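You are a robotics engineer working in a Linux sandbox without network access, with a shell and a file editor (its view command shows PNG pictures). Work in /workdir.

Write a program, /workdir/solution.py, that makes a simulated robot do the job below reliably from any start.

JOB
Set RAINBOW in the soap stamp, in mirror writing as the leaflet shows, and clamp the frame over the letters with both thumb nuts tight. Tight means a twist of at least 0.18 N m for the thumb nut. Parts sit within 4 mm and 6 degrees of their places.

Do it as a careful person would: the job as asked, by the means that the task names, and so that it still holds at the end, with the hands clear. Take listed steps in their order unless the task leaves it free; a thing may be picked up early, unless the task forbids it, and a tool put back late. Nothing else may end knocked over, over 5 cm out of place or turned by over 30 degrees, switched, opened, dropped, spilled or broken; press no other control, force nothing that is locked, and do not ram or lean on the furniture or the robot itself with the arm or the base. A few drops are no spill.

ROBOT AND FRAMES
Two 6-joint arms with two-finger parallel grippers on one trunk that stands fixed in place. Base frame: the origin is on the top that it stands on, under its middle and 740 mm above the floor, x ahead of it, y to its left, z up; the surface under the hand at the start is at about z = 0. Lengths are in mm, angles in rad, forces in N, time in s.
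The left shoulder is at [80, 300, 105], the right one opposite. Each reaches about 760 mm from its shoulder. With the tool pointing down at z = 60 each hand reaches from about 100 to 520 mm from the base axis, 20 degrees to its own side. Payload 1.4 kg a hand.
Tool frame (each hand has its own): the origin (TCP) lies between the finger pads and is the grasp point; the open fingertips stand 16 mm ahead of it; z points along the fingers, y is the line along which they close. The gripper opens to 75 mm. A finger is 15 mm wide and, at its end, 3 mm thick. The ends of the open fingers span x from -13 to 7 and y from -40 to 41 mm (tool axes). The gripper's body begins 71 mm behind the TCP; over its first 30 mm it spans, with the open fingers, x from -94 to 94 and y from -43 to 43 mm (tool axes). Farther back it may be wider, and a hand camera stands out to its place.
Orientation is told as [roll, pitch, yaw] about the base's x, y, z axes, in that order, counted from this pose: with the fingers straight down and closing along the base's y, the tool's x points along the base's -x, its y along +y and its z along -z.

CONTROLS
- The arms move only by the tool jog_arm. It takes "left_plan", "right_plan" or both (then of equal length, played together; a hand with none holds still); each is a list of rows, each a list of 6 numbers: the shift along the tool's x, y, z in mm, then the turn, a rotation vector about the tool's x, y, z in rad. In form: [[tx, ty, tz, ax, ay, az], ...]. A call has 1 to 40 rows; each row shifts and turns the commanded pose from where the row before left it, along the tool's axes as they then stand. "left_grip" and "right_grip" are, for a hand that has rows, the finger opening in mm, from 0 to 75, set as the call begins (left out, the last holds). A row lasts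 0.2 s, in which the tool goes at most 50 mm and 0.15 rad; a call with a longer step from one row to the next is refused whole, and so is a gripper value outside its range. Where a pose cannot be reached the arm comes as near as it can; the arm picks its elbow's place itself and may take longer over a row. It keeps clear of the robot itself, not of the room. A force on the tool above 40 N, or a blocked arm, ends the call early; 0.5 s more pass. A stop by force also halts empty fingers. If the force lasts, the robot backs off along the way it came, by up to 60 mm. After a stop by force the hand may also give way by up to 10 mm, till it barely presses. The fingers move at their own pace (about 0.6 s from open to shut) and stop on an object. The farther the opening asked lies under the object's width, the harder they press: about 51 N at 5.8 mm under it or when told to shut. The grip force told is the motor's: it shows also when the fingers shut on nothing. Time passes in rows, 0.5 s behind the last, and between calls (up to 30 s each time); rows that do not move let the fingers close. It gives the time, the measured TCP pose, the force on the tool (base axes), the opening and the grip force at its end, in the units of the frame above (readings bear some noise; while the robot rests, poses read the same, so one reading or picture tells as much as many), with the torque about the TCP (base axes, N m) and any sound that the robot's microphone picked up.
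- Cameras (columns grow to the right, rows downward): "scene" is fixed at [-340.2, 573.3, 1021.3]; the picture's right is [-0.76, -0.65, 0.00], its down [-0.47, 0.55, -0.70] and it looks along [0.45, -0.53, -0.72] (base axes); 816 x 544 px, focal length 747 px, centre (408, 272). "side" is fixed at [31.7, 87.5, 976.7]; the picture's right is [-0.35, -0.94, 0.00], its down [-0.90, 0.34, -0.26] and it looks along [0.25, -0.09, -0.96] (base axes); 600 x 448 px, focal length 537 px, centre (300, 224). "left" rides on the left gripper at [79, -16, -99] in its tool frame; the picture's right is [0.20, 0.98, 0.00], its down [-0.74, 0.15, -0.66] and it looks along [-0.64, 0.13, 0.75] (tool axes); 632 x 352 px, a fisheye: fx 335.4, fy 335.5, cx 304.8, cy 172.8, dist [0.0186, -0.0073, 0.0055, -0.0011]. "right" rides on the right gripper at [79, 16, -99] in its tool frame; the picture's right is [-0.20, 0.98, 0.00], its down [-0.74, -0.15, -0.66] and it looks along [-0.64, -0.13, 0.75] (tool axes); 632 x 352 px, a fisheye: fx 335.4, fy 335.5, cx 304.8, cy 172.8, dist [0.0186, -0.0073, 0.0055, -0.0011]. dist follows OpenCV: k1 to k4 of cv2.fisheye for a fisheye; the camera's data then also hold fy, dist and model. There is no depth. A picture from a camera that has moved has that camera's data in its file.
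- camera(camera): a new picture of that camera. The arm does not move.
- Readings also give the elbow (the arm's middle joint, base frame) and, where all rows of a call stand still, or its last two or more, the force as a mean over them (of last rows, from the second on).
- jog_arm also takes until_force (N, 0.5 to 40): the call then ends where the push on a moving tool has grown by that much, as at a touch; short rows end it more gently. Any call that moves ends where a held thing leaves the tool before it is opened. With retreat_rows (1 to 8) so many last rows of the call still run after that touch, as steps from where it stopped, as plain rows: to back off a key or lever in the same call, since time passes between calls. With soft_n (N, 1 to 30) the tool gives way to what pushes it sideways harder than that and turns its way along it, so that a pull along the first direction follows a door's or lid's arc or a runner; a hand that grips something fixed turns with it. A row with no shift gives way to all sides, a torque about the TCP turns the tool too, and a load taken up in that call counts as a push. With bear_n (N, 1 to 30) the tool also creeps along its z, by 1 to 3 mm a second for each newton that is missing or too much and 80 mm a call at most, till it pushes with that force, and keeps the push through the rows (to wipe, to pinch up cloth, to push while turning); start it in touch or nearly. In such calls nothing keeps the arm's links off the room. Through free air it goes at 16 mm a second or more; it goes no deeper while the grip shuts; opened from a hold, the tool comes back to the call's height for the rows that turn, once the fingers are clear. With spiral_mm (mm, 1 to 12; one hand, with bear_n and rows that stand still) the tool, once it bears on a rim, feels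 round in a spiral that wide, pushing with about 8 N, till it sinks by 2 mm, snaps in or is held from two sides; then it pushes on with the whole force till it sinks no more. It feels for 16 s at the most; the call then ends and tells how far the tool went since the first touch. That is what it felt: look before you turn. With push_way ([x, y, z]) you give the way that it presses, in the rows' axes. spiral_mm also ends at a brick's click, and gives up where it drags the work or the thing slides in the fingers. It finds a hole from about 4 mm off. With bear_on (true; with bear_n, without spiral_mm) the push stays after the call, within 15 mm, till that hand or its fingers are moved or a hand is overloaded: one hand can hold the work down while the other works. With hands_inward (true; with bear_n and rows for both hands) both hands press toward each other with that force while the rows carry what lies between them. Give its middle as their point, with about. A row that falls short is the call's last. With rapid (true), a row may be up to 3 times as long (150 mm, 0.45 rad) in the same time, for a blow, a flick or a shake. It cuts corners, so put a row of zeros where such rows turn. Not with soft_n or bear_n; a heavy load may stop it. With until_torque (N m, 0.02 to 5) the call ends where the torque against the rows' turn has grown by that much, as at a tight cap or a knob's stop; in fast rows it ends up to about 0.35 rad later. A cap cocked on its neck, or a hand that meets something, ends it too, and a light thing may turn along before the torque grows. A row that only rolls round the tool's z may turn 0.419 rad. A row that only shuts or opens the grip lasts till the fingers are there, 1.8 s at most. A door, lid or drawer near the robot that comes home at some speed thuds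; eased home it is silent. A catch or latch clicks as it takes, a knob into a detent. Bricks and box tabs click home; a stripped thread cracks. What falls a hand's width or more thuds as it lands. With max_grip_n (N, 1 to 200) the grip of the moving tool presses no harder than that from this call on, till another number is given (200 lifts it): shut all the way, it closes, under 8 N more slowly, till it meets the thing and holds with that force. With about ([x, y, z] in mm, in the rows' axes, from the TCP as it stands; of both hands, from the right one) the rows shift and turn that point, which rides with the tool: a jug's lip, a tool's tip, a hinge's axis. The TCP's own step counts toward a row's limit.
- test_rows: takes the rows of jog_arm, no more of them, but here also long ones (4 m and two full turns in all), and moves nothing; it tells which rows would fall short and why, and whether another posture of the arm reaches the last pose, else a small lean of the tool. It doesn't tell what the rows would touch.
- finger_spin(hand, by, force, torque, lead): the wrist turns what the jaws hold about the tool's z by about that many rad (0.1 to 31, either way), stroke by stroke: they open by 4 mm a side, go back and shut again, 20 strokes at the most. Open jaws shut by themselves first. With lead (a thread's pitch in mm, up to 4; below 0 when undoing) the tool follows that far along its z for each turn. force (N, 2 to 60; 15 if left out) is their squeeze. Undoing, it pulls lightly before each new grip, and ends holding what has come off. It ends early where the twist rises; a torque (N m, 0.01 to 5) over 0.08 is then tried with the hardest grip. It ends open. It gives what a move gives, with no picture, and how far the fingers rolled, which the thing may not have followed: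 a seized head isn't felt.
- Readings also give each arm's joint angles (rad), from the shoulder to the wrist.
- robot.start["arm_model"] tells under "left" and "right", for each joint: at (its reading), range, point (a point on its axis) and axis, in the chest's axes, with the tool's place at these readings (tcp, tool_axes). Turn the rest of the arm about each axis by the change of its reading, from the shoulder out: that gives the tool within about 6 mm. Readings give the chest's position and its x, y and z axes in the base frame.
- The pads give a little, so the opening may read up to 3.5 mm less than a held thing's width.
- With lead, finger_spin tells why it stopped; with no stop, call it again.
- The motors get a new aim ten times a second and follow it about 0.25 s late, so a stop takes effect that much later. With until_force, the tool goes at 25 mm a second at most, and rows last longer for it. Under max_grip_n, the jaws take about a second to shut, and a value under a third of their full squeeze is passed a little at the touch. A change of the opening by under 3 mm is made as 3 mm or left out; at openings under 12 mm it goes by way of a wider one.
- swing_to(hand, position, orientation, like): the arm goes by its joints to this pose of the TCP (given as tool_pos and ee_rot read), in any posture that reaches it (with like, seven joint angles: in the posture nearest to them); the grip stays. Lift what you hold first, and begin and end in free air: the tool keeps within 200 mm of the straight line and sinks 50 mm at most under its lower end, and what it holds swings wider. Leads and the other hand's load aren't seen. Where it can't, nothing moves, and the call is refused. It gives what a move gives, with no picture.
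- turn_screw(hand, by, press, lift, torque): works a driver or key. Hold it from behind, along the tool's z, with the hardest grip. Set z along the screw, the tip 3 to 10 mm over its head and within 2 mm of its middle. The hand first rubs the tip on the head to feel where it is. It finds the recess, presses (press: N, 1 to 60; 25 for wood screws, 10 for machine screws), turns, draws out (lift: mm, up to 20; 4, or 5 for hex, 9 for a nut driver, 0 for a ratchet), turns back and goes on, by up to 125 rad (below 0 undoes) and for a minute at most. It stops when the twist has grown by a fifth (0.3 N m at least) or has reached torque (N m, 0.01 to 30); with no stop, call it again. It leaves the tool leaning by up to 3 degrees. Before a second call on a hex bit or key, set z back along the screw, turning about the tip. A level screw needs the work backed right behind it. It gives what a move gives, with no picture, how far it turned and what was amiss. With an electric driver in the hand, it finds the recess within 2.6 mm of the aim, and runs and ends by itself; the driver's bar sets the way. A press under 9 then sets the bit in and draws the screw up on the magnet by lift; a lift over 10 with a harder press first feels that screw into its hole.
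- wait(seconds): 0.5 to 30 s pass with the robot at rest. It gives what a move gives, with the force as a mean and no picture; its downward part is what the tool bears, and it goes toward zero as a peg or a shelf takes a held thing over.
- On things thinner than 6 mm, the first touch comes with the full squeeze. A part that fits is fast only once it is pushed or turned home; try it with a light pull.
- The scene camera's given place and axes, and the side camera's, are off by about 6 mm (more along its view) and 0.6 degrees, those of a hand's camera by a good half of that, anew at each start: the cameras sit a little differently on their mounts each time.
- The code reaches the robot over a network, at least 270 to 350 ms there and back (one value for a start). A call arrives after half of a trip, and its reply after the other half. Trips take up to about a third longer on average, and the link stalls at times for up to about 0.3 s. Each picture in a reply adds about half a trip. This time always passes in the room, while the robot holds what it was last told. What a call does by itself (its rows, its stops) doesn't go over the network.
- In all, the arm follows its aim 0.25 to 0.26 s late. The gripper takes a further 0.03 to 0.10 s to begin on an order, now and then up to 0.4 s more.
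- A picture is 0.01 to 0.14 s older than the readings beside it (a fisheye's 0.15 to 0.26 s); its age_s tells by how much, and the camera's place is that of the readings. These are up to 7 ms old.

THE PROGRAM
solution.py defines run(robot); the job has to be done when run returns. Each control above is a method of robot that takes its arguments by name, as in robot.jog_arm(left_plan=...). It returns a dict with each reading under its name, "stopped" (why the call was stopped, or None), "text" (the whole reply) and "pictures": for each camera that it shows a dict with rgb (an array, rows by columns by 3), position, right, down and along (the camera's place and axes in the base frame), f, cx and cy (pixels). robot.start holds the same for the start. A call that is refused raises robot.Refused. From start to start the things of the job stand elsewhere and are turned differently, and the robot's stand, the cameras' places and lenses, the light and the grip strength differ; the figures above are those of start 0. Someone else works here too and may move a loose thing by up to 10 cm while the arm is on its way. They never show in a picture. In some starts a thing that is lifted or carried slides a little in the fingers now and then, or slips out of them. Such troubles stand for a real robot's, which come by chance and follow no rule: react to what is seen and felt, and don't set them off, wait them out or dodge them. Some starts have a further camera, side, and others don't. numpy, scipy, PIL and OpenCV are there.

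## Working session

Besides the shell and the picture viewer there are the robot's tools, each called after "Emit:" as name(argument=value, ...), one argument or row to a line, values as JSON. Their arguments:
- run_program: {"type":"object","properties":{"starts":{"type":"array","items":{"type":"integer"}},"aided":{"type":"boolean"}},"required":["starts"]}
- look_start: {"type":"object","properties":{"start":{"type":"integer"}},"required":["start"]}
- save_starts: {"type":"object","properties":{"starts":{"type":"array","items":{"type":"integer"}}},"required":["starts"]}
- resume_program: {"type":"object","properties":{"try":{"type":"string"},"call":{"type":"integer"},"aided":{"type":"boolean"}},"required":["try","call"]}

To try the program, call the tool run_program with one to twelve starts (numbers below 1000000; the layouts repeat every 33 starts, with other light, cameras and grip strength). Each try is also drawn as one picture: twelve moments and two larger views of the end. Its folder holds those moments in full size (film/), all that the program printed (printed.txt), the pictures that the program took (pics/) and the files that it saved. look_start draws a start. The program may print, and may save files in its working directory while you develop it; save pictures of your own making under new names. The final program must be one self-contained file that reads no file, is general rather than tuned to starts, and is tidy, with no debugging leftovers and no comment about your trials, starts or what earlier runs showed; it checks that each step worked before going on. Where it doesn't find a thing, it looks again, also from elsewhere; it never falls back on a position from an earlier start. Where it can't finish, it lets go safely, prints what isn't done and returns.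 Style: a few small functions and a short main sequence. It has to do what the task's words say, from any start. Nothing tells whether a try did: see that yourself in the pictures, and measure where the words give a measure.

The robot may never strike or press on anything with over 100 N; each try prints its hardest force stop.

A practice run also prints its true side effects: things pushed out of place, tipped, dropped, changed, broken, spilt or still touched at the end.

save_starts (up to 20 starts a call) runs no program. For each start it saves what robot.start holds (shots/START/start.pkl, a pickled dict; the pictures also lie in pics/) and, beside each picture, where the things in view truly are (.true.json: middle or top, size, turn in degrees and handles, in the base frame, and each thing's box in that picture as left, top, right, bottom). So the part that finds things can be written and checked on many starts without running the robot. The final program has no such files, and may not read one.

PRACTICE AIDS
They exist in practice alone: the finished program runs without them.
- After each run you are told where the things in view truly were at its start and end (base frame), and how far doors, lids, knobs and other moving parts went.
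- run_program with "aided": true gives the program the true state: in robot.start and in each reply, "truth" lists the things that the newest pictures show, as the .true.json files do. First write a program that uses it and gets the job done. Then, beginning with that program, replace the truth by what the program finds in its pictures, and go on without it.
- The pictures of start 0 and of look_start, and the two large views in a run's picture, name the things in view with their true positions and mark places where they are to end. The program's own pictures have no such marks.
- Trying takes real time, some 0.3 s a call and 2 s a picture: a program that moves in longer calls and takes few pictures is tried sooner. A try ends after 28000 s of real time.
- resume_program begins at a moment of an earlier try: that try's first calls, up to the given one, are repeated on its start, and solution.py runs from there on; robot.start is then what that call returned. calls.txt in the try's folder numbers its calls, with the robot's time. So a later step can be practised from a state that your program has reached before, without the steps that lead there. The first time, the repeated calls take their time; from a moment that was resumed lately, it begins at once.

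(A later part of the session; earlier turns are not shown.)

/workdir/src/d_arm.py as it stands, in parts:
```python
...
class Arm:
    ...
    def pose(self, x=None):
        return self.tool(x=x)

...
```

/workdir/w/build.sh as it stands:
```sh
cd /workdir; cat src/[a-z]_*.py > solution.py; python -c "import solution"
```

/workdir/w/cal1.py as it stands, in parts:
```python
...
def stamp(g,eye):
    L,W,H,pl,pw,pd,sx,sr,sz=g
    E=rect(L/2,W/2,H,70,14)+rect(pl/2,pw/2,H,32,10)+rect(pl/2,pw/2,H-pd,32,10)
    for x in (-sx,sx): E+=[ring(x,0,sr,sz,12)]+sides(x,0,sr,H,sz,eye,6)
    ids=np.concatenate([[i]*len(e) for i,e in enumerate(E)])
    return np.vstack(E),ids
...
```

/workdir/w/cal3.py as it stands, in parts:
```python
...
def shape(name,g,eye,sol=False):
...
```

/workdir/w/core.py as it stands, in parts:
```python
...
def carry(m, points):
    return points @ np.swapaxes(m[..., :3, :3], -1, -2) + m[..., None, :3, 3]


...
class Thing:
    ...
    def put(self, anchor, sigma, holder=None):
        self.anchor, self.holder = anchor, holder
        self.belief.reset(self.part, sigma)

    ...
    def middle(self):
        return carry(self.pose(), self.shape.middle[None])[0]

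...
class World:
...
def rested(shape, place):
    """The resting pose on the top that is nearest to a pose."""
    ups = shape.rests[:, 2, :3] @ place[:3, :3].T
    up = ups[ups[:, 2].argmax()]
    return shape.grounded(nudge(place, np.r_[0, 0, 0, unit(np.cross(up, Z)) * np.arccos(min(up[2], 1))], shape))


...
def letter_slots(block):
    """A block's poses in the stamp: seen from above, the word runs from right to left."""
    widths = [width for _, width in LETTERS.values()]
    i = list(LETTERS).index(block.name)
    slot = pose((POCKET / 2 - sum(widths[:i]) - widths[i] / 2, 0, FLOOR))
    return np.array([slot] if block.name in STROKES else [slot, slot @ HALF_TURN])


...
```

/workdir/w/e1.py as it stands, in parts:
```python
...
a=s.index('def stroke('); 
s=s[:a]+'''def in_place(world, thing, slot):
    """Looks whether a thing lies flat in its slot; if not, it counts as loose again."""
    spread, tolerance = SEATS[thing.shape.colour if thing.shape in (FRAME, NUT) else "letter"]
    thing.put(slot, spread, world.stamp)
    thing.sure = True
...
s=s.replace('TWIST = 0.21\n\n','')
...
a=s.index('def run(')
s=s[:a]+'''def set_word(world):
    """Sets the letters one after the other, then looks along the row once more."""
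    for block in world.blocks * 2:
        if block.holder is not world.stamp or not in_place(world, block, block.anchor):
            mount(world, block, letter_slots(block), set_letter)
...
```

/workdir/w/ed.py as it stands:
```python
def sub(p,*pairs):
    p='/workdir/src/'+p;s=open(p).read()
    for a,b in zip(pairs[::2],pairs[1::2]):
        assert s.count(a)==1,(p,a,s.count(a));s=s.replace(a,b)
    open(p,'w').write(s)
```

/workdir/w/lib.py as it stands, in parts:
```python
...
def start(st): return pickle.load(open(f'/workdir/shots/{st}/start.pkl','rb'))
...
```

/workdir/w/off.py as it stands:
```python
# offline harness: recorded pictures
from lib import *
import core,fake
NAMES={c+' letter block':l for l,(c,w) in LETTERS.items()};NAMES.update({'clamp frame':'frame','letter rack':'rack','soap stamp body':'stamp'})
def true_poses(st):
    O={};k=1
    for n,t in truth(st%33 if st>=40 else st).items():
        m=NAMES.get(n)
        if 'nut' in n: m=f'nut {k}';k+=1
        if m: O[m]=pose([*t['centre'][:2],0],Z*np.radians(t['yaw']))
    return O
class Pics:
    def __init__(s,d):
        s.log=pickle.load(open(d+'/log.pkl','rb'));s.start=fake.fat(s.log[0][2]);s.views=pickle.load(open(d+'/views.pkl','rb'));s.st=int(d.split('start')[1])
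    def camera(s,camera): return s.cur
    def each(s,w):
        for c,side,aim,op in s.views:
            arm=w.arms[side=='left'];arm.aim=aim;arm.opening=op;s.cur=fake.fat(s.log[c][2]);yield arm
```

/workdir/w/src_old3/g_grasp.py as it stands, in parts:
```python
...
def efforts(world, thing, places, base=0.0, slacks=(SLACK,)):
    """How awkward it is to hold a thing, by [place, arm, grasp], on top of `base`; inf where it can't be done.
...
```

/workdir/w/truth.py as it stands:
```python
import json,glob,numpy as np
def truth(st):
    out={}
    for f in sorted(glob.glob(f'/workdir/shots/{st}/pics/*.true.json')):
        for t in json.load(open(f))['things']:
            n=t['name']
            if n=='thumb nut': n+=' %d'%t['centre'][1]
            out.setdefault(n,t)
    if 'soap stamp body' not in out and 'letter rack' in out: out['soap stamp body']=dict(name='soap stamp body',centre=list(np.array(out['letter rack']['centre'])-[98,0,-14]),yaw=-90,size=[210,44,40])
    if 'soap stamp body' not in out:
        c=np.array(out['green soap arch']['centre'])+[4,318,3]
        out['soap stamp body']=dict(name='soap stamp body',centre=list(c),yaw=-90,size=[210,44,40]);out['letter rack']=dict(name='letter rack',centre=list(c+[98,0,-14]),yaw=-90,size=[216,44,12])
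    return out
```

```bash
cd /workdir; cat src/g_grasp.py src/h_skill.py
```

```text
# ---------------------------------------------------------------- choosing grasps

SLACK = 14    # how much wider than a thing the fingers open
SHALLOW = 3    # the cost of a grasp with the very fingertips, which serves only to move a thing


@functools.cache
def grasps(shape):
    """The ways to hold a shape: the tool's poses in its frame, the widths between the fingers, and their costs."""
    if shape is NUT:
        height, ways = 8, grid(np.arange(0, 360, 20), (-35, -28, -20, -10, 0, 10, 20, 28, 35), [0], (0, 1.5))
    elif shape is FRAME:
        height, ways = 8, grid((0, 180), (-30, -15, 0, 15, 30), [0], [0])
    else:
        height, ways = 21, grid((0, 90, 180, 270), np.arange(-180, 180, 15), (-5.5, -3.5, -1.5, 1, 3.5), (0, 3.5, 7))
    yaw, pitch, aside, back = ways.T
    tools = pose(Z * height, np.outer(yaw * DEG, Z)) @ turn(Y, pitch * DEG) @ DOWN @ pose(np.c_[aside, 0 * back, -10 - back])
    widths = np.ptp(tools[:, :3, 1] @ shape.parts[0].T, axis=1).round()
    tips = [carry(tool, fingers(width).edges[:, 0]) for tool, width in zip(tools, widths)]
    free = np.min([depth(solid, np.array(tips)) for solid in shape.solids], (0, 2)) > -1
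    free &= abs(aside) < np.ptp(tools[:, :3, 0] @ shape.parts[0].T, axis=1) / 2 - 1.2
    return tools[free], widths[free], (abs(aside + 0.5) / 8 + back / 5 + SHALLOW * (back > 5))[free]


def efforts(world, thing, places, base=0.0, slacks=(SLACK,)):
    """How awkward it is to hold a thing, by [place, arm, grasp], on top of `base`; inf where it can't be done.
    The room around the hand is checked, for the best of them, with the fingers open by each of the slacks."""
    tools, widths, _ = grasps(thing.shape)
    total = np.where(-places[:, 2, :3] @ tools[:, :3, 2].T > 0.62, 0, np.inf)[:, None] + np.zeros((2, 1)) + base
    for a, arm in enumerate(world.arms):
        p, g = np.nonzero(total[:, a] < np.inf)
        held = places[p] @ tools[g]
        q = arm.solve(held)
        lowest = held[:, 2, 3] + (np.float32(held[:, 2, :3]) @ np.float32(HAND_HULL.T)).min(1)
        cost = 3 * np.hypot(*held[:, 2, :2].T) + 8 * (0.2 - arm.leeway(q)).clip(0) + abs(q[:, 5]) / 10
        cost += 6 * (abs(q[:, 0]) - 1.4).clip(0) + 15 * (q[:, 2] - CRAMPED).clip(0)
        total[p, a, g] += np.where((arm.leeway(q) > 0) & (lowest > 0.5), cost, np.inf)
        if slacks:
            best = np.argsort(total[p, a, g])[:500]
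            room = np.full(len(p), -1.0)
            for width in np.unique(widths[g[best]]):
                some = best[(widths[g[best]] == width) & (total[p[best], a, g[best]] < np.inf)]
                room[some] = np.min([gaps(world, carry(held[some], hand_points(max(width + slack, 0))), [thing])
                                     for slack in slacks], 0)
            total[p, a, g] += np.where(room > 0.8, 5 / room.clip(0.8), np.inf)
    return total


def free_places(world, thing):
    """Poses in which to set a thing down on the open top, where it then comes to rest, and what they cost."""
    spots = grid(np.arange(110, 380, 15), np.arange(-255, 260, 15), [0])
    cone = np.vstack([disc(r, z, z)[::2] for r, z in ((0, 5), (20, 5), (40, 5), (75, 45), (110, 80))])
    worth = gaps(world, spots[:, None] + cone, [thing]).clip(None, 15) - abs(spots[:, 1]) / 30 + RANDOM.normal(0, 1, len(spots))
    chosen = []
    for _ in range(5):
        chosen.append(spots[worth.argmax()])
        worth[norm(spots - chosen[-1], axis=1) < 70] = -99
    shape, upright = thing.shape, thing.pose()[2, 2] > 0.8
    tilts = pose(turn=np.array([(0, 0, 0)] if upright else [(0, 0, 0), (0, 15, 0), (0, -15, 0), (25, 0, 0), (-25, 0, 0)]) * DEG)
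    rests = np.repeat(shape.rests[:1] if upright else shape.rests, len(tilts), 0)
    tilted = shape.grounded(rests @ np.tile(tilts, (len(rests) // len(tilts), 1, 1)))
    over = pose(np.array(chosen)[:, None], np.outer(np.arange(0, 360, 30) * DEG, Z)).reshape(-1, 1, 4, 4)
    places, rests = (over @ tilted).reshape(-1, 4, 4), (over @ rests).reshape(-1, 4, 4)
    room = gaps(world, carry(rests, shape.outline[:, 0]), [thing])
    return places, rests, np.where(room > 10, 30 / room.clip(10), np.inf) + norm(places - rests, axis=(1, 2)).clip(0, 2)


def parking(world, arm):
    """Where an arm can set down what it holds."""
    places, _, cost = free_places(world, arm.held)
    base = np.full((len(places), 2, len(grasps(arm.held.shape)[0])), np.inf)
    base[:, world.arms.index(arm), arm.held.grasp] = cost
    return places[efforts(world, arm.held, places, base).min((1, 2)).argmin()]


def plan(world, thing, goals, steepest, grudge):
    """The arm and grasp with which to take a thing, and the pose to bring it to: one of the goals (then with True)
    or else a place from which it can be taken better. At a goal the tool leans by no more than `steepest`.
    `grudge` is an extra cost by [arm, grasp]."""
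    tools, widths, costs = grasps(thing.shape)
    start = efforts(world, thing, thing.pose()[None], costs + grudge)
    fit = (-tools[:, 2, 2] > np.cos(steepest)) & (costs < SHALLOW)
    finish = efforts(world, thing, goals, np.where(fit, 0, np.inf), (-6, SLACK))
    direct = start + 2 * finish
    least = (costs + 2 * finish.min(0)).min()
    if direct.min() < least + 4.5:
        total, places = direct, goals
    else:
        places, rests, cost = free_places(world, thing)
        then = np.hstack([efforts(world, thing, some, costs + 2 * finish.min(0), ()).min((1, 2)) for some in np.split(rests, 12)])
        then = np.minimum(then, least + 20 - 8 * rests[:, 2, 2])
        total = efforts(world, thing, places, start + (cost + then + 1)[:, None, None])
        if direct.min() <= total.min():
            total, places = direct, goals
    if total.min() == np.inf:
        raise Trouble(f"no way to take {thing.name}")
    p, a, g = np.unravel_index(total.argmin(), total.shape)
    note("plan", thing.name, world.arms[a].side, g, "direct" if places is goals else places[p][:3, 3].round(), cost=total.min().round(1),
         direct=direct.min().round(1), least=least.round(1), tool=tools[g][:3].T[2:].round(1).tolist())
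    return world.arms[a], g, places[p], places is goals


# ---------------------------------------------------------------- picking and placing

def rested(shape, place):
    """The resting pose on the top that is nearest to a pose."""
    ups = shape.rests[:, 2, :3] @ place[:3, :3].T
    up = ups[ups[:, 2].argmax()]
    return shape.grounded(nudge(place, np.r_[0, 0, 0, unit(np.cross(up, Z)) * np.arccos(min(up[2], 1))], shape))


def holding(arm):
    return arm.held and abs(arm.opening + 1 - grasps(arm.held.shape)[1][arm.held.grasp]) < 4.5


def lifted(arm, hold):
    """Where the tool goes from a grasp: straight up, or close to the arm's foot back the way it came."""
    return pose(5 * Z) @ hold @ pose(-42 * Z) if arm.solve(hold)[2] > CRAMPED - 0.05 else pose(45 * Z) @ hold


def pick(world, thing, arm, grasp, margin):
    """Looks at a thing from close by, grips it and lifts it. For a flat thing the fingertips go down to the top.
    The grasp has to be one that the arm could also make if the thing were nearer to its foot by the margin."""
    tools, widths, _ = grasps(thing.shape)
    before = thing.pose()
    hold = before @ tools[grasp]
    worst = pose(-margin * arm.outward(hold)) @ hold
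    travel(world, arm, arm.raised(hold @ pose(-55 * Z), 0), widths[grasp] + SLACK,
           [worst @ pose(-25 * Z), worst, pose(-4 * Z) @ worst, lifted(arm, worst)])
    if thing not in world.look(arm, thing).seen or not alike(before, thing.pose(), 7, 0.25):
        raise Trouble(f"{thing.name} is not where it was")
    hold = thing.pose() @ tools[grasp]
    flat, ground = thing.shape in (FRAME, NUT), thing.shape.bottom(thing.pose()).clip(0)
    arm.glide(hold @ pose(-12 * Z), pose(3 * Z) @ hold)
    arm.settle(pose(1.5 * Z) @ hold)
    if flat:
        arm.glide(pose(-4.5 * Z) @ hold, step=2)
    note("grip", thing.name, untwist(inv(hold) @ arm.tool()), arm.reply[arm.side + "_contact_force"])
    arm.grip(0, 40)
    tips = flat * (fingers(widths[grasp]).bottom(arm.tool()) - ground)
    miss = untwist(inv(hold) @ pose(-tips * Z) @ arm.tool())[:3] * (1, 0, 1)
    thing.put(pose(-miss) @ inv(tools[grasp]), IN_HAND * (0.8, 0.5, 0.5 if flat else 2, 0.5, 0.5, 0.5), arm)
    arm.held, thing.grasp = thing, grasp
    if not holding(arm):
        raise Trouble(f"the fingers missed {thing.name}")
    arm.glide(pose(5 * Z) @ arm.tool(), lifted(arm, arm.tool()), step=8)


def check_hold(world, arm, *others):
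    """Measures how the held thing sits in the fingers, along with other things. Returns all that was seen."""
    for _ in range(3):
        if not holding(arm):
            break
        seen = world.look(arm, arm.held, *others).seen
        if arm.held in seen:
            note("hold", arm.held.name, arm.opening, untwist(arm.held.local() @ grasps(arm.held.shape)[0][arm.held.grasp]))
            return seen
        world.belief.loosen(arm.held.part, 4 * IN_HAND)
    raise Trouble(f"{arm.held.name} is not in the fingers as it should be")


def tool_for(arm, place):
    """The tool's pose that brings the held thing to a pose."""
    return place @ inv(arm.held.local())


def release(arm):
    """Opens the fingers and lifts the hand off."""
    thing, arm.held = arm.held, None
    thing.put(thing.pose(), thing.sigma)
    thing.sure, thing.worth = False, 0
    arm.grip(grasps(thing.shape)[1][thing.grasp] + SLACK)
    arm.follow(rise(arm, arm.q, arm.tool()[2, 3] + 50))


def set_down(world, arm, place):
    """Stands the held thing on the top."""
    thing = arm.held
    travel(world, arm, arm.raised(tool_for(arm, place), 35), onward=[tool_for(arm, place)])
    with suppress(Trouble):
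        check_hold(world, arm)
    arm.glide(tool_for(arm, pose(-2.5 * Z) @ place))
    release(arm)
    thing.put(rested(thing.shape, thing.pose()), STANDING)
    thing.sure = True
    world.look(arm, thing)


def let_go(world):
    """Frees the hands: what they still hold is set down on the open top."""
    for arm in world.arms:
        for _ in range(3):
            with suppress(Trouble):
                if holding(arm):
                    set_down(world, arm, parking(world, arm))
        with suppress(Trouble):
            if holding(arm):
                arm.glide(pose(-arm.held.shape.bottom(arm.held.pose()) * Z) @ arm.tool(), until_force=15)
        with suppress(Trouble):
            if arm.held:
                release(arm)


# ---------------------------------------------------------------- fitting the parts

TAPS = [1.1 * i ** 0.5 * np.array([np.cos(2.4 * i), np.sin(2.4 * i)]) for i in range(14)]    # a sunflower's pattern


def guide(world, arm, slot, edge):
    """A function for the tool's poses that hold a thing off its slot: along the stamp, across it, up, and tilted
    about the line `edge` mm to one side of its middle. That side goes down; it is the one the arm manages better."""
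    def at(along, across, up, tilt, side=None):
        side = side or lower
        change = pose(slot[:3, 3] + (along, side * (across + edge), up), -side * tilt * DEG * X)
        return tool_for(arm, world.stamp.pose() @ change @ pose(-slot[:3, 3] - side * edge * Y) @ slot)

    lower = max((1, -1), key=lambda side: arm.leeway(arm.solve(at(0, 0, 20, 15, side))))
    return at


def height_over(world, thing, slot):
    return (inv(world.stamp.pose() @ slot) @ thing.pose())[2, 3]


def set_letter(world, arm, slot):
    """Puts the held block in the pocket like a book on a shelf: one end of its foot first, that end against
    the wall, upright, and then along the row up to its neighbour."""
    at = guide(world, arm, slot, 0)
    for _ in range(3):
        travel(world, arm, arm.raised(at(-10, -3.5, 42, 12), 0))
        seen = check_hold(world, arm, world.stamp)
        arm.glide(at(-8, -3.5, 15, 12))
        if world.stamp not in seen | check_hold(world, arm, world.stamp):
            world.stamp.sure, world.stamp.worth = False, 0
            raise Trouble("the stamp is not where it was")
        arm.settle(at(-5, -3.5, 12, 12))
        arm.glide(at(-1.5, -3.5, 10, 12), at(-1.5, -3.5, 2, 12), at(3, -3.5, 2, 12), at(-2, -3.5, 2, 12), step=1.5)
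        note("down", untwist(inv(world.stamp.pose() @ slot) @ arm.held.pose()), arm.reply[arm.side + "_contact_force"])
        low = min(height_over(world, arm.held, slot), 5.5) - 2
        arm.glide(at(-1.5, 7, low, 12), at(-1.5, 4, low - 6, 0), at(-1.5, 0, low - 6, 0), at(4, 0, low - 5, 0), step=1.5)
        note("pressed", untwist(inv(world.stamp.pose() @ slot) @ arm.held.pose()), arm.reply[arm.side + "_contact_force"])
        if height_over(world, arm.held, slot) < 2.8:
            return release(arm)
    raise Trouble(f"{arm.held.name} does not go into the pocket")


def set_frame(world, arm, slot):
    """Hooks one rail of the held frame behind the letters, swings it level over them and works it down the studs."""
    at = guide(world, arm, slot, 10.85)
    for _ in range(3):
        travel(world, arm, arm.raised(at(1.3, 3.5, 50, 18), 0))
        check_hold(world, arm, world.stamp)
        arm.glide(at(1.3, 3.5, 29, 18))
        check_hold(world, arm, world.stamp)
        arm.settle(at(1.3, 3.5, 28, 18))
        arm.glide(at(1.3, 3.5, 19.5, 18), at(1.3, -1.5, 19.5, 18), at(1.3, -1.5, 19.5, 0), at(0, 0, 18, 0), step=1.2)
        note("hooked", untwist(inv(world.stamp.pose() @ slot) @ arm.held.pose()))
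        check_hold(world, arm, world.stamp)
        arm.glide(at(0, 0, 11, 0), step=1.2)
        note("studs", untwist(inv(world.stamp.pose() @ slot) @ arm.held.pose()))
        arm.glide(*[at(r * np.cos(a), r * np.sin(a), 11, 0) for r, a in zip(np.linspace(2.5, 0, 20), np.arange(20))], step=2)
        note("shaken", untwist(inv(world.stamp.pose() @ slot) @ arm.held.pose()))
        arm.glide(at(0, 0, -5, 0), step=2)
        note("pressed", untwist(inv(world.stamp.pose() @ slot) @ arm.held.pose()), arm.reply[arm.side + "_contact_force"])
        if height_over(world, arm.held, slot) < 3:
            return release(arm)
    raise Trouble("the frame does not go over the letters and studs")


def set_nut(world, arm, slot):
    """Taps the held nut on its stud, first beside its hole and then round about the middle, until it drops on."""
    def at(up, aside=(0, 0)):
        return tool_for(arm, world.stamp.pose() @ pose((*aside, up)) @ slot)

    for first in (0, np.pi, 0):
        travel(world, arm, arm.raised(at(34), 0))
        check_hold(world, arm, world.stamp, world.frame)
        arm.glide(at(11))
        check_hold(world, arm, world.stamp, world.frame)
        closing = (inv(world.stamp.pose()) @ at(0))[:2, :2] @ turn(Z, first)[:2, 1]
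        heights, drift = [], np.zeros(2)
        for spot in [5 * closing, *TAPS]:
            top = max(heights, default=4)
            arm.settle(at(top + 3.5, spot - drift))
            arm.glide(at(top - 6.5, spot - drift), step=1.5)
            *landed, height = (inv(world.stamp.pose()) @ arm.held.pose() - slot)[:3, 3]
            note("tap", spot, np.array(landed), round(height, 1))
            if heights and height < top - 1.8:
                return release(arm)
            heights.append(height)
            drift = (drift + 0.4 * (landed - spot)).clip(-3, 3)
            arm.glide(pose(4 * Z) @ arm.tool(), step=1.5)
    raise Trouble(f"{arm.held.name} does not go onto its stud")


def in_place(world, thing, slot):
    """Looks whether a thing lies flat in its slot; if not, it counts as loose again."""
    spread, tolerance = SEATS[thing.shape.colour if thing.shape in (FRAME, NUT) else "letter"]
    thing.put(slot, spread, world.stamp)
    thing.sure = True
    arm = max(world.arms, key=unfolded)
    seen = thing in world.look(arm, thing, world.stamp).seen or inspect(world, thing, world.arms)
    note("after", thing.name, seen, untwist(inv(slot) @ thing.local()))
    if seen and np.all(abs(untwist(inv(slot) @ thing.local())) < tolerance):
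        return True
    thing.put(thing.pose(), LOOSE * (0.1, 0.1, 2, 2, 2, 0.4))
    thing.sure = seen
    return False


def mount(world, thing, slots, fit, steepest=35 * DEG):
    """Brings a thing to one of its poses in the stamp and checks it there; whatever goes wrong, it begins anew."""
    tools = grasps(thing.shape)[0][:, :3, :3]
    grudge, attempts = np.zeros((2, len(tools))), 0
    while attempts < 12:
        arm, attempts = None, attempts + 1
        try:
            find(world, world.stamp)
            find(world, thing)
            if alike(thing.pose(), rested(thing.shape, thing.pose()), 4, 0.13):
                thing.put(rested(thing.shape, thing.pose()), STANDING)
            arm, grasp, place, direct = plan(world, thing, world.stamp.pose() @ slots, steepest, grudge)
            slot = inv(world.stamp.pose()) @ place
            pick(world, thing, arm, grasp, 6 if attempts < 2.5 else 0)
            if not direct:
                set_down(world, arm, place)
                continue
            fit(world, arm, slot)
            if in_place(world, thing, slot):
                return
        except Trouble as trouble:
            print(trouble)
            note("trouble", trouble)
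            attempts += trouble.cost - 1
            if arm:
                apart = ((tools - tools[grasp]) ** 2).sum((1, 2))
                grudge[world.arms.index(arm)] += 3 * (apart < 0.01) if isinstance(trouble, Blocked) else np.exp(-2.5 * apart)
                grudge[world.arms.index(arm), grasp] += 2
            else:
                thing.sure, thing.worth = False, 0
            let_go(world)
    raise Trouble(f"{thing.name} could not be put in its place")


# ---------------------------------------------------------------- tightening the nuts

TIGHT = 0.45    # N m as read, of which up to 0.25 may be the arm's own friction
WIDE = 46    # the opening between strokes
NUT_SEAT, ADVANCE = 31, 0.18    # the frame's top, and how far a nut sinks for each rad that the wrist rolls


def stroke(world, arm, nut):
    """The joint path of the longest clockwise turn that a hand's fingers can make round a nut on its stud."""
    stud = pose((np.sign(nut.local()[0, 3]) * STUD, 0, NUT_SEAT + 20), np.outer(np.arange(0, 360, 7) * DEG, Z))
    q = arm.solve(world.stamp.pose() @ stud @ DOWN)
    q = q[q[:, 5].argsort()]
    runs = ndimage.label((arm.leeway(q) > 0.02) & (clearance(world, arm, q, WIDE, skip=[nut, world.frame]) > 1))[0]
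    return q[(runs > 0) & (runs == np.bincount(runs, runs > 0).argmax())]


def turn_nut(world, nut, careful):
    """One stroke on a nut; a careful one goes step by step and ends where the nut withstands the twist.
    Tells whether it did so from the start."""
    arm = max(world.arms, key=lambda arm: len(stroke(world, arm, nut)) + 8 * unfolded(arm))
    travel(world, arm, arm.raised(arm.tool(stroke(world, arm, nut)[0]), 40), WIDE)
    x, _, height = nut.local()[:3, 3]
    nut.put(pose((np.sign(x) * STUD, 0, height)), (0.3, 0.3, 1, 0.01, 0.01, 0), world.stamp)
    world.look(arm, nut, world.frame, world.stamp)
    path, felt, step = stroke(world, arm, nut), 0, 0
    note("stroke", nut.name, arm.side, len(path), nut.local()[:3, 3], truth(world, arm, 'nut', 'frame'))
    try:
        above = pose((nut.local()[2, 3] - NUT_SEAT + 12) * Z) @ arm.tool(path[0])
        arm.glide(above, step=6)
        arm.settle(above)
        arm.glide(arm.tool(path[0]))
        arm.grip(0)
        for step, piece in enumerate(np.array_split(path[1:], len(path) // 2 if careful else 1)):
            if abs(arm.opening - 24.3) > 2:
                raise Trouble(f"the fingers lost {nut.name}")
            arm.follow(piece, rest=3)
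            felt = arm.reply[arm.side + "_ft_torque"][2]
            note("  felt", felt, arm.opening, arm.reply[arm.side + "_contact_force"])
            if felt > TIGHT:
                break
    except Trouble as trouble:
        print(trouble)
        note("trouble", trouble)
    nut.anchor[2, 3] = max(nut.local()[2, 3] - ADVANCE * (arm.q[5] - path[0, 5]), NUT_SEAT)
    arm.grip(WIDE)
    return felt > TIGHT and step < 5


def tighten(world):
    """Runs both nuts down, the last of the way by turns so that the frame stays level, until neither gives."""
    for nut in world.nuts:
        for _ in range(20):
            if nut.anchor[2, 3] > NUT_SEAT + 1.5:
                turn_nut(world, nut, careful=False)
    firm = 0
    for nut in world.nuts * 14:
        firm = firm + 1 if turn_nut(world, nut, careful=True) else 0
        if firm == 3:
            return
    raise Trouble("the thumb nuts do not get tight")
```

```bash
cd /workdir; cat src/y_main.py src/z_debug.py; cat w/brief.sh; cat w/resume.py
```

```text
def letter_slots(block):
    """A block's poses in the stamp: seen from above, the word runs from right to left."""
    widths = [width for _, width in LETTERS.values()]
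    i = list(LETTERS).index(block.name)
    slot = pose((POCKET / 2 - sum(widths[:i]) - widths[i] / 2, 0, FLOOR))
    return np.array([slot] if block.name in STROKES else [slot, slot @ HALF_TURN])


def absent_letters(world):
    """Looks across the stamp and tells the letters whose colour does not show in their place."""
    along = world.stamp.pose()[:3, 0]
    arm, q = min(viewpoints(world, world.stamp, world.arms), key=lambda way: abs(way[0].tool(way[1])[:3, 0] @ along) > 0.35)
    travel(world, arm, q, 60)
    view = world.look(arm, world.stamp)
    for block in world.blocks:
        view.focus(block)
        fit, share = match(view, block.shape, (inv(view.place(world.belief.x)) @ block.pose())[None])
        note("row", block.name, fit, share)
        if share > 0.4 and fit < 0.15:
            yield block


def set_word(world):
    for block in world.blocks:
        mount(world, block, letter_slots(block), set_letter)
    for block in list(absent_letters(world)):
        if not in_place(world, block, block.anchor):
            mount(world, block, letter_slots(block), set_letter)


def clamp(world):
    mount(world, world.frame, pose(23 * Z, [0 * Z, np.pi * Z]), set_frame)
    for nut, x in zip(world.nuts, (STUD, -STUD)):
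        mount(world, nut, pose((x, 0, 37), np.outer(np.arange(0, 360, 20) * DEG, Z)), set_nut, 3 * DEG)
    tighten(world)


def run(robot):
    world = World(robot)
    try:
        for arm in world.arms:
            sweep(world, arm)
        set_word(world)
        clamp(world)
        print("RAINBOW is set and clamped.")
    except Trouble as trouble:
        print("Not done:", trouble)
        let_go(world)
    fold(world)


# ---------------------------------------------------------------- debug
import os, pickle, time
DBG = dict(n=0, calls=0, marks=[], out='.', txt=[])
import builtins
def dprint(*a):
    with open('dbg.txt', 'a') as f: builtins.print(*a, file=f)
np.set_printoptions(linewidth=200, suppress=True, precision=2)
def _dots(im, px, c, s, r=14):
    for p in px:
        if np.abs(p).max() < 3000: cv2.circle(im, (int(((p[0]+.5)*s-.5)*16), int(((p[1]+.5)*s-.5)*16)), r, c, -1, cv2.LINE_AA, 4)
def _img(view, s):
    im = view.rgb[..., ::-1]; im = 255 * (im / 255) ** .7
    return cv2.resize(im.astype(np.uint8), None, fx=s, fy=s, interpolation=cv2.INTER_CUBIC)
def _save(im, tag):
    os.makedirs(DBG['out'] + '/dbg', exist_ok=True); cv2.imwrite(f"{DBG['out']}/dbg/{DBG['n']:03d}_{tag}.jpg", im); DBG['n'] += 1
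def show(t):
    M = t.pose(); return f"{t.name}:{t.middle().round(1)} yaw {np.degrees(np.arctan2(M[1,0],M[0,0])):.1f} tilt {np.degrees(np.arccos(M[2,2].clip(-1,1))):.1f}"
def note(kind, *a, **k):
    if kind == 'track':
        view, thing, place, points, least = a; ok = not (k['fit'] < .3 or k['support'] < least or k['surprise'] > 30)
        DBG['marks'].append((view, view.project(carry(place, points)), ok))
        DBG['txt'].append(f"{thing.name}{'' if ok else '!!'} {k['fit']:.2f}m{merit(view, thing.shape, place[None])[0]:.2f}/{k['share']:.2f}/{k['support']:.2f}/{k['surprise']:.0f}")
    elif kind == 'letter':
        DBG['txt'].append(f"[{k['upright']:+.2f}]"); DBG.setdefault('letters', []).append((a[1].name, a[0].sample(a[0].project(carry(a[2] @ (HALF_TURN if k['upright'] < 0 else np.eye(4)), grid(np.arange(-10, 10.1, .25), np.arange(12, -12.1, -.25), [TALL])))).reshape(81, 97, 3).swapaxes(0, 1), k['upright']))
    elif kind == 'look':
        view, world, arm, wanted, seen = a; im = _img(view, 2)
        for v, px, ok in DBG['marks']:
            if v is view: _dots(im, px, (0, 255, 0) if ok else (0, 0, 255), 2)
        dprint(f"#{DBG['n']} c{DBG.get('calls')} look {arm.side[0]} {arm.tool()[:3,3].round()} {[t.name for t in wanted]}:", ' '.join(DBG['txt']).replace('0.', '.').replace('1.00', '1'))
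        DBG.setdefault('views', []).append((DBG['calls'], arm.side, arm.aim.copy(), arm.opening))
        _save(im, arm.side); DBG['marks'] = []; DBG['txt'] = []
    elif kind == 'lead':
        if a[2] > .38: DBG['txt'].append(f"?{a[0].name}{a[1][:2,3].round().astype(int).tolist()}{'' if a[1][2,2]>.9 else 'L'}{a[2]:.2f}".replace(', ', ','))
    elif kind == 'chart':
        if a[1] < 2: return
        w = a[0]; im = np.stack([128 + w.room * 3, 128 + w.votes * 60, 255 * (w.room > 0)], -1).clip(0, 255).astype(np.uint8)
        im = cv2.resize(im, None, fx=3, fy=3, interpolation=0)
        for t in w.standing(): _dots(im, (carry(t.pose(), t.shape.outline[:, 0])[:, 1::-1] - w.spots[0, 0, 1::-1]) / 4, (0, 0, 0), 3, 14)
        _save(im[::-1, ::-1], 'chart')
    else: dprint(kind, *a, *(f'{n}={v}' for n, v in k.items()))
np.set_printoptions(legacy='1.25')
class Tap:
    def __init__(s, robot): s.r = robot; s.start = robot.start; s.Refused = robot.Refused; s.log = [('start', {}, s.slim(robot.start))]; DBG['calls'] = 0
    def slim(s, r):
        r = dict(r)
        if r.get('pictures'): r['pictures'] = {c: dict(p, rgb=cv2.imencode('.png', p['rgb'])[1]) for c, p in r['pictures'].items()}
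        return r
    def __getattr__(s, name):
        def call(**k):
            try: r = getattr(s.r, name)(**k)
            except s.Refused as e: print('REFUSED', name, e); s.log.append((name, k, str(e))); raise
            s.log.append((name, k, s.slim(r))); DBG['calls'] += 1
            if r.get('stopped') or 'short' in r['text'] or 'leant' in r['text'] or name == 'finger_spin' or 'sound' in r['text'] or 'heard' in r['text'].lower(): dprint(f"   c{DBG['calls']} {name}:", r.get('stopped'), '|', ' '.join(l for l in r['text'].split('\n') if not l.startswith(('left', 'right', 'chest', 'time')))[:400])
            return r
        return call
_run = run
def run(robot):
    tap = Tap(robot); t = time.process_time()
    if 'resume' in DBG: tap.now = tap.start; tap.start = DBG['resume'][3]; DBG['calls'] = DBG['resume'][1]; tap.log = [('start', {}, tap.start)] * (DBG['calls'] + 1)
    try: _run(tap)
    finally:
        pickle.dump(tap.log, open('log.pkl', 'wb')); pickle.dump(DBG.get('letters'), open('letters.pkl', 'wb')); pickle.dump(DBG.get('views'), open('views.pkl', 'wb')); pickle.dump(DBG.get('plays'), open('plays.pkl', 'wb')); pickle.dump((DBG.get('states'), DBG.get('mounts')), open('states.pkl', 'wb')); import resource; print('cpu', round(time.process_time() - t), 'MB', resource.getrusage(0).ru_maxrss // 1024)
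def get_state(w):
    nm = lambda h: None if h is None else getattr(h, 'side', None) or h.name
    th = lambda t: {k: (nm(v) if k == 'holder' else v) for k, v in vars(t).items() if k not in ('shape', 'belief', 'sigma')}
    return pickle.loads(pickle.dumps(dict(x=w.belief.x, cov=w.belief.cov.astype(float), things=[th(t) for t in w.things], jaws=[th(a.jaws) for a in w.arms],
        arms=[{k: (nm(v) if k == 'held' else v) for k, v in vars(a).items() if k not in ('robot', 'belief', 'jaws', 'reply')} for a in w.arms])))
def set_state(w, s):
    s = pickle.loads(pickle.dumps(s)); by = {None: None, **{t.name: t for t in w.things}, **{a.side: a for a in w.arms}}
    w.belief.x, w.belief.cov = s['x'], s['cov']
    for t, d in zip(w.things + [a.jaws for a in w.arms], s['things'] + s['jaws']): vars(t).update(d); t.holder = by[d['holder']]
    for a, d in zip(w.arms, s['arms']): vars(a).update(d); a.held = by[d['held']]
    if 'votes' in s: w.votes, w.room = s['votes'].astype(float), s['room'].astype(float)
_look, _mount = World.look, mount
def look(w, arm, *wanted):
    DBG.setdefault('states', []).append((DBG['n'], DBG['calls'], arm.side, [t.name for t in wanted], get_state(w)))
    return _look(w, arm, *wanted)
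World.look = look
def mount(w, thing, *a, **k):
    if 'resume' in DBG:
        if thing.name != DBG['resume'][0]: return
        set_state(w, DBG.pop('resume')[2])
    dprint('==== mount', thing.name, 'at call', DBG['calls'])
    DBG.setdefault('mounts', {})[thing.name] = DBG['calls'], dict(get_state(w), votes=w.votes.astype('f2'), room=w.room.astype('f2'))
    return _mount(w, thing, *a, **k)
_sweep = sweep
def sweep(*a):
    if 'resume' not in DBG: _sweep(*a)
def truth(world, arm, *names):
    r = world.robot.log[-1][2]
    return ' | '.join(f"{t['name'][:5]} {t['centre']} yaw {t['yaw']} t{t['tilt']}" for t in r.get('truth', []) if any(n in t['name'] for n in names) and norm(t['centre'] - arm.tool()[:3, 3]) < 130)
_play = Arm.play
def play(a, aims, **k):
    q0, aim0 = a.q, a.aim
    try: _play(a, aims, **k)
    finally: DBG.setdefault('plays', []).append((DBG['calls'], a.side, q0, aim0, np.array(aims), a.q, a.reply[a.side + '_contact_force'], k, a.reply['time_s']))
Arm.play = play
# brief.sh run from to regex : notes, looks reduced to the things in regex
f=$(ls -d /workdir/runs/$1*|head -1)/dbg.txt
python3 - "$f" "$2" "$3" "$4" <<'P'
import sys,re
f,a,b,rx=sys.argv[1:];on=not a
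for l in open(f):
    l=l.rstrip()
    if a and l.startswith('==== mount '+a): on=True
    elif b and on and re.match(b,l): break
    if not on: continue
    if l.startswith('#'):
        h,t=l.split(']:',1);t=' '.join(m.group(0) for m in re.finditer(r'\??(%s)(\[[-\d,]+\]L?[.\d]+|(!!)? [-.\dm/]+( \[[-+.\d]+\])?)'%rx,t))
        if not t and h.endswith('['): continue
        l=re.sub(r"[ .']+",' ',h)+'] '+t
    l=re.sub(r"hand would fall short|the arm would meet the robot's|posture|reaches the last pose",'',l)
    print(re.sub(r' +',' ',l)[:190])
P
# python resume.py RUN NAME : builds solution.py so that it goes on at that mount of that run
import sys,glob,pickle,zlib,base64,os
d=sorted(glob.glob(f'/workdir/runs/{sys.argv[1]}*'))[0];name=sys.argv[2]
call,state=pickle.load(open(d+'/states.pkl','rb'))[1][name]
start=pickle.load(open(d+'/log.pkl','rb'))[0][2]
start=dict(start,pictures={c:{k:v for k,v in p.items() if k!='rgb'} for c,p in start['pictures'].items()})
blob=base64.b85encode(zlib.compress(pickle.dumps((name,call,state,start)))).decode()
os.system('sh /workdir/w/build.sh')
open('/workdir/solution.py','a').write(f'\nimport zlib, base64\nDBG["resume"] = pickle.loads(zlib.decompress(base64.b85decode({blob!r})))\n')
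print(os.path.basename(d),'call',call,len(blob))
```

```bash
cd /workdir/w; grep -v '^#' ../runs/037*/dbg.txt | grep -E "====|plan|trouble|short|stop" | cut -c1-220 | head -70; cat t7.py
```

```text
==== mount O at call 265
plan O left 463 [125. -75.   0.] cost=10.6 direct=16.9 least=2.3 tool=[[0.0, 0.0, -1.0], [0.0, 5.5, 31.0]]
trouble the robot is in the way of its left arm
plan O left 478 [125. -75.   0.] cost=11.2 direct=16.9 least=2.3 tool=[[-0.0, -0.3, -1.0], [0.0, 7.9, 29.2]]
plan O right 787 direct cost=2.9 direct=2.9 least=2.3 tool=[[-0.0, 0.0, -1.0], [-5.5, 0.0, 31.0]]
==== mount W at call 321
plan W right 854 [ 335. -150.    8.] cost=25.9 direct=inf least=2.7 tool=[[1.0, -0.0, -0.0], [-10.0, 0.0, 22.0]]
trouble the fingers missed W
plan W right 53 [ 335. -150.    8.] cost=26.2 direct=inf least=2.6 tool=[[1.0, 0.0, -0.0], [-10.0, 0.0, 22.5]]
plan W right 54 [ 335. -150.    8.] cost=26.7 direct=inf least=2.7 tool=[[1.0, 0.0, -0.0], [-13.5, 0.0, 22.5]]
plan W right 54 [ 335. -150.    8.] cost=26.7 direct=inf least=2.7 tool=[[1.0, 0.0, -0.0], [-13.5, 0.0, 22.5]]
plan W right 53 [ 110. -150.    8.] cost=26.5 direct=inf least=2.7 tool=[[1.0, 0.0, -0.0], [-10.0, 0.0, 22.5]]
plan W left 827 [245. 240.   2.] cost=17.6 direct=inf least=2.7 tool=[[0.9, -0.0, -0.5], [-9.4, 0.0, 24.7]]
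plan W left 450 [ 110. -150.    0.] cost=5.9 direct=9.1 least=2.7 tool=[[0.0, 0.0, -1.0], [0.0, 1.5, 31.0]]
plan W right 761 direct cost=3.4 direct=3.4 least=2.7 tool=[[-0.0, 0.0, -1.0], [-5.5, 0.0, 31.0]]
==== mount frame at call 473
plan frame right 7 direct cost=5.6 direct=5.6 least=5.3 tool=[[-0.0, 0.0, -1.0], [0.0, -0.0, 18.0]]
==== mount nut 1 at call 504
plan nut 1 left 314 direct cost=2.3 direct=2.3 least=1.6 tool=[[0.0, -0.0, -1.0], [-0.0, 0.0, 18.0]]
trouble the robot is in the way of its left arm
plan nut 1 right 80 direct cost=2.6 direct=2.6 least=1.6 tool=[[0.0, 0.0, -1.0], [-0.0, -0.0, 18.0]]
trouble the robot is in the way of its right arm
plan nut 1 right 98 direct cost=3.3 direct=3.3 least=1.6 tool=[[-0.0, 0.0, -1.0], [0.0, -0.0, 18.0]]
trouble the robot is in the way of its right arm
plan nut 1 right 314 direct cost=3.6 direct=3.6 least=1.6 tool=[[0.0, -0.0, -1.0], [-0.0, 0.0, 18.0]]
trouble the robot is in the way of its right arm
plan nut 1 left 315 direct cost=5.5 direct=5.5 least=1.6 tool=[[0.0, -0.0, -1.0], [-0.0, 0.0, 19.5]]
trouble the robot is in the way of its left arm
plan nut 1 right 81 direct cost=5.8 direct=5.8 least=1.6 tool=[[0.0, 0.0, -1.0], [-0.0, -0.0, 19.5]]
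trouble the robot is in the way of its right arm
plan nut 1 left 298 [230. 240.   0.] cost=5.6 direct=6.6 least=1.6 tool=[[-0.1, 0.1, -1.0], [1.3, -1.1, 17.8]]
trouble the robot is in the way of its left arm
plan nut 1 right 82 [ 140. -135.    0.] cost=5.7 direct=6.6 least=1.6 tool=[[-0.0, -0.2, -1.0], [0.3, 1.7, 17.8]]
plan nut 1 right 116 direct cost=1.8 direct=1.8 least=1.6 tool=[[-0.0, 0.0, -1.0], [0.0, -0.0, 18.0]]
==== mount nut 2 at call 613
plan nut 2 left 8 direct cost=1.9 direct=1.9 least=1.6 tool=[[0.0, 0.0, -1.0], [-0.0, 0.0, 18.0]]
   c888 jog_arm: stopped in row 5 (left hand): the held thing left the tool; the commanded pose is now the measured one | stopped in row 5 (left hand): the held thing left the tool; the commanded pose is now the measured
trouble the left arm was stopped: stopped in row 5 (left hand): the held thing left the tool; the commanded pose is now the measured one
   c901 jog_arm: stopped in row 4 (left hand): the held thing left the tool; the commanded pose is now the measured one | stopped in row 4 (left hand): the held thing left the tool; the commanded pose is now the measured
trouble the left arm was stopped: stopped in row 4 (left hand): the held thing left the tool; the commanded pose is now the measured one
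from off import *
import core
out=[]
core.note=lambda k,*a,**kw: out.append(f"{a[1][0]}{'' if a[3] is 'direct' else '>'}{kw['cost']:.0f}") if k=='plan' else None
class R:
    def __init__(s,S): s.start=S
def one(st):
    w=World(R(start(0)));O=true_poses(st);out.clear();t0=time.time()
    for t in w.things: t.put(O.get(t.name),t.sigma);t.sure=True
    jobs=[(b,letter_slots(b),.6) for b in w.blocks]+[(w.frame,pose(23*Z,[0*Z,np.pi*Z]),.6)]+[(n,pose((x,0,37),np.outer(np.arange(0,360,20)*DEG,Z)),.05) for n,x in zip(w.nuts,(88,-88))]
    for b,slots,steep in jobs:
        out.append(' '+b.name[:1]+':')
        if b.anchor is None: out.append('?');continue
        try:
            for i in range(3):
                arm,g,place,d=plan(w,b,w.stamp.pose()@slots,steep,0)
                if d: break
                b.put(place,b.sigma)
        except Trouble: out.append('NOWAY')
        b.put(slots[0],b.sigma,w.stamp)
    print(st,''.join(out),round(time.time()-t0),flush=True)
if __name__=='__main__':
    from multiprocessing import Pool
    Pool(2).map(one,list(map(int,sys.argv[1:])) or range(33),1)
```

```bash
cd /workdir/w; cat ed.py off.py | head -70; python - <<'E'
from ed import sub
sub('g_grasp.py', '''        then = np.hstack([efforts(world, thing, some, costs + 2 * finish.min(0), ()).min((1, 2)) for some in np.split(rests, 12)])
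        then = np.minimum(then, least + 20 - 8 * rests[:, 2, 2])
''', '''        then = retaking(world, thing, rests, costs + 2 * finish.min(0))
        if thing.pose()[2, 2] < 0.8:
            upright = rests[:, 2, 2] > 0.9
            righting = efforts(world, thing, places[upright], (cost + then + 1)[upright, None, None], ())
            then = np.minimum(then, retaking(world, thing, rests, costs + righting.min(0)))
        then = np.minimum(then, least + 30 - 18 * rests[:, 2, 2].clip(0))
''', '''def plan(world''', '''def retaking(world, thing, rests, onward):
    """The least effort of taking a thing again from each of these poses, with what follows by [arm, grasp]."""
    rests, index = np.unique(rests, axis=0, return_inverse=True)
    return efforts(world, thing, rests, onward, ()).min((1, 2))[index.ravel()]


def plan(world''')
E
```

```text
def sub(p,*pairs):
    p='/workdir/src/'+p;s=open(p).read()
    for a,b in zip(pairs[::2],pairs[1::2]):
        assert s.count(a)==1,(p,a,s.count(a));s=s.replace(a,b)
    open(p,'w').write(s)
# offline harness: recorded pictures
from lib import *
import core,fake
NAMES={c+' letter block':l for l,(c,w) in LETTERS.items()};NAMES.update({'clamp frame':'frame','letter rack':'rack','soap stamp body':'stamp'})
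def true_poses(st):
    O={};k=1
    for n,t in truth(st%33 if st>=40 else st).items():
        m=NAMES.get(n)
        if 'nut' in n: m=f'nut {k}';k+=1
        if m: O[m]=pose([*t['centre'][:2],0],Z*np.radians(t['yaw']))
    return O
class Pics:
    def __init__(s,d):
        s.log=pickle.load(open(d+'/log.pkl','rb'));s.start=fake.fat(s.log[0][2]);s.views=pickle.load(open(d+'/views.pkl','rb'));s.st=int(d.split('start')[1])
    def camera(s,camera): return s.cur
    def each(s,w):
        for c,side,aim,op in s.views:
            arm=w.arms[side=='left'];arm.aim=aim;arm.opening=op;s.cur=fake.fat(s.log[c][2]);yield arm
```

```bash
cd /workdir/w; cat > t22.py <<'E'
from off import *
import core,resource
out=[]
core.note=lambda k,*a,**kw: out.append(f"{a[1][0]}{'' if isinstance(a[3],str) else '>'}{kw['cost']:.0f}") if k=='plan' else None
class R:
    def __init__(s,S): s.start=S
def one(st):
    rng=np.random.default_rng(st)
    w=World(R(start(0)));O=true_poses(st);out.clear();t0=time.time()
    for t in w.things: t.put(O.get(t.name),t.sigma);t.sure=True
    for b in [w.blocks[i] for i in rng.choice(7,3,replace=False)]:
        if b.anchor is None: continue
        slots=letter_slots(b);k=rng.integers(1,6)
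        out.append(f' {b.name}{k}:')
        m=b.shape.rests[k];m=pose(-carry(m,b.shape.middle[None])[0]*(1,1,0))@m
        b.put(pose(b.middle()*(1,1,0),Z*rng.uniform(0,7))@m,b.sigma)
        try:
            for i in range(7):
                arm,g,place,d=plan(w,b,w.stamp.pose()@slots,.6,0)
                if d: break
                b.put(rested(b.shape,place),b.sigma)
        except Trouble: out.append('NOWAY')
        b.put(slots[0],b.sigma,w.stamp)
    print(st,''.join(out),round(time.time()-t0),resource.getrusage(0).ru_maxrss//1024,flush=True)
if __name__=='__main__':
    from multiprocessing import Pool
    Pool(2).map(one,list(map(int,sys.argv[1:])) or range(33),1)
E
cat core.py 2>/dev/null | head -5; ls -la core.py; head -20 lib.py; export OMP_NUM_THREADS=1; sh build.sh; timeout 560 python t22.py 0 1 2 3 4 5 6 7 8 9 10 11 12 13 14 15
```

```text
import functools
from contextlib import suppress

import cv2
import numpy as np
-rw-r--r-- 1 agent agent 74305 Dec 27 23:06 core.py
import pickle,sys,os,glob,time
SRC=''.join(open(f).read() for f in sorted(glob.glob('/workdir/src/[a-y]_*.py')))
open('/workdir/w/core.py','w').write(SRC)
from core import *
from truth import truth
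np.set_printoptions(linewidth=200,suppress=True,precision=2)
def bgr(im,g=1.0): return np.clip(im[...,::-1].astype(float)*g,0,255).astype(np.uint8)
def sheet(ims,cols,out='/workdir/w/a.png'):
    ims=[i if i.ndim==3 else cv2.cvtColor(i,cv2.COLOR_GRAY2BGR) for i in ims];H=max(i.shape[0] for i in ims);W=max(i.shape[1] for i in ims)
    ims=[cv2.copyMakeBorder(i,0,H-i.shape[0],0,W-i.shape[1],0) for i in ims]
    while len(ims)%cols: ims.append(np.zeros_like(ims[0]))
    cv2.imwrite(out,np.vstack([np.hstack(ims[i:i+cols]) for i in range(0,len(ims),cols)]))
def start(st): return pickle.load(open(f'/workdir/shots/{st}/start.pkl','rb'))
PAL=np.array([(0,0,255),(0,140,255),(0,230,230),(0,200,0),(200,200,0),(255,50,0),(200,0,160),(120,200,255),(30,50,70),(0,0,0),(255,255,255),(110,90,90),(150,110,170)])
def classes(v): return np.clip(np.einsum('kij,kc->ijc',v.maps,PAL),0,255).astype(np.uint8)
def dots(im,px,c,s=1,r=12):
    for p in px:
        if np.abs(p).max()<3000: cv2.circle(im,(int(((p[0]+.5)*s-.5)*16),int(((p[1]+.5)*s-.5)*16)),r,c,-1,cv2.LINE_AA,4)
1  N1:r>16r>10r2 I2:l>12l4 O2:l>10r2 8 195
0  N1:l>16l>10r2 W1:l>16r>10r2 B5:r>15r6 10 192
2  A5:l>10l2 R2:r>12l3 B4:r>10r2 5 195
3  R5:r>11l2 A1:l>18r>12r3 B1:l>16r>10l2 9 202
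4  N5:r>10r2 W3:l>10r>10r2 O4:r>18l7 8 202
5  B3:r>9r2 N5:l>11l2 R1:r>15r>10r2 6 205
6  I2:r>11r2 W3:l>8l2 N5:r>13l>12r3 6 202
7  B4:r>10l2 N1:l>17l>11l2 W2:l>10l>10l3 8 205
8  A2:r>10r2 N4:r>12l>9r1 W5:r>11l2 6 205
10  A5:r>12r2 O5:l>9l1 N3:l>13l4 5 206
9  O4:r>21r2 W4:l>11r3 I4:r>11l2 6 207
11  R4:r>10r1 W3:r>14l1 O1:l>23r>10l2 7 212
12  A1:l>16r>11r2 N3:r>11r2 W2:l>10r>10r2 8 213
13  O5:l>10r2 B1:l>23r>14l6 W1:l>17l>9r2 8 220
14  W4:r>10l2 R2:l>12r>10l2 B4:r>18l>12l1 8 217
15  O2:l>10l2 B3:r>21r>12l3 W3:l>12l>11l>11l>11l>11l>11l>11 12 222
```

```bash
cd /workdir/w; sed -e "s/^core.note=.*/core.note=lambda k,*a,**kw: print(a,kw)/" -e "s/b.put(rested(b.shape,place),b.sigma)/b.put(rested(b.shape,place),b.sigma);print('   up',b.pose()[2,:3],'placed',place[2,:3])/" t22.py > t22b.py; export OMP_NUM_THREADS=1; python t22b.py 15 | cut -c1-230
```

```text
('O', 'left', np.int64(854), array([170., 165.,   2.])) {'cost': np.float64(10.2), 'direct': np.float64(inf), 'least': np.float64(1.2), 'tool': [[0.9, -0.0, -0.5], [-12.4, 0.0, 26.5]]}
   up [-0. -0.  1.] placed [-0.26  0.    0.97]
('O', 'left', np.int64(469), 'direct') {'cost': np.float64(1.5), 'direct': np.float64(1.5), 'least': np.float64(1.2), 'tool': [[0.0, 0.0, -1.0], [0.0, 1.5, 31.0]]}
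('B', 'right', np.int64(230), array([200., 135.,   6.])) {'cost': np.float64(20.7), 'direct': np.float64(inf), 'least': np.float64(2.8), 'tool': [[-1.0, 0.0, -0.0], [17.0, 0.0, 15.5]]}
   up [1. 0. 0.] placed [1. 0. 0.]
('B', 'right', np.int64(233), array([185., 150.,   6.])) {'cost': np.float64(12.7), 'direct': np.float64(inf), 'least': np.float64(2.8), 'tool': [[-1.0, 0.0, -0.0], [10.0, 0.0, 19.5]]}
   up [1. 0. 0.] placed [1. 0. 0.]
('B', 'right', np.int64(738), array([260., 255.,   2.])) {'cost': np.float64(12.2), 'direct': np.float64(inf), 'least': np.float64(2.8), 'tool': [[-0.9, 0.0, -0.5], [10.4, -0.0, 23.0]]}
   up [0. 0. 1.] placed [0.26 0.   0.97]
('B', 'left', np.int64(144), 'direct') {'cost': np.float64(3.1), 'direct': np.float64(3.1), 'least': np.float64(2.8), 'tool': [[0.0, 0.0, -1.0], [3.5, 0.0, 31.0]]}
('W', 'left', np.int64(230), array([320., 165.,   8.])) {'cost': np.float64(11.9), 'direct': np.float64(inf), 'least': np.float64(1.9), 'tool': [[-1.0, 0.0, -0.0], [10.0, 0.0, 22.0]]}
   up [1. 0. 0.] placed [1. 0. 0.]
('W', 'left', np.int64(203), array([185., 150.,   2.])) {'cost': np.float64(11.3), 'direct': np.float64(inf), 'least': np.float64(1.9), 'tool': [[-0.9, 0.0, -0.5], [9.4, 0.0, 24.7]]}
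   up [0. 0. 1.] placed [0.26 0.   0.97]
('W', 'right', np.int64(761), 'direct') {'cost': np.float64(2.3), 'direct': np.float64(2.3), 'least': np.float64(1.9), 'tool': [[-0.0, 0.0, -1.0], [-5.5, 0.0, 31.0]]}
15  O2: B3: W3: 11 188
```

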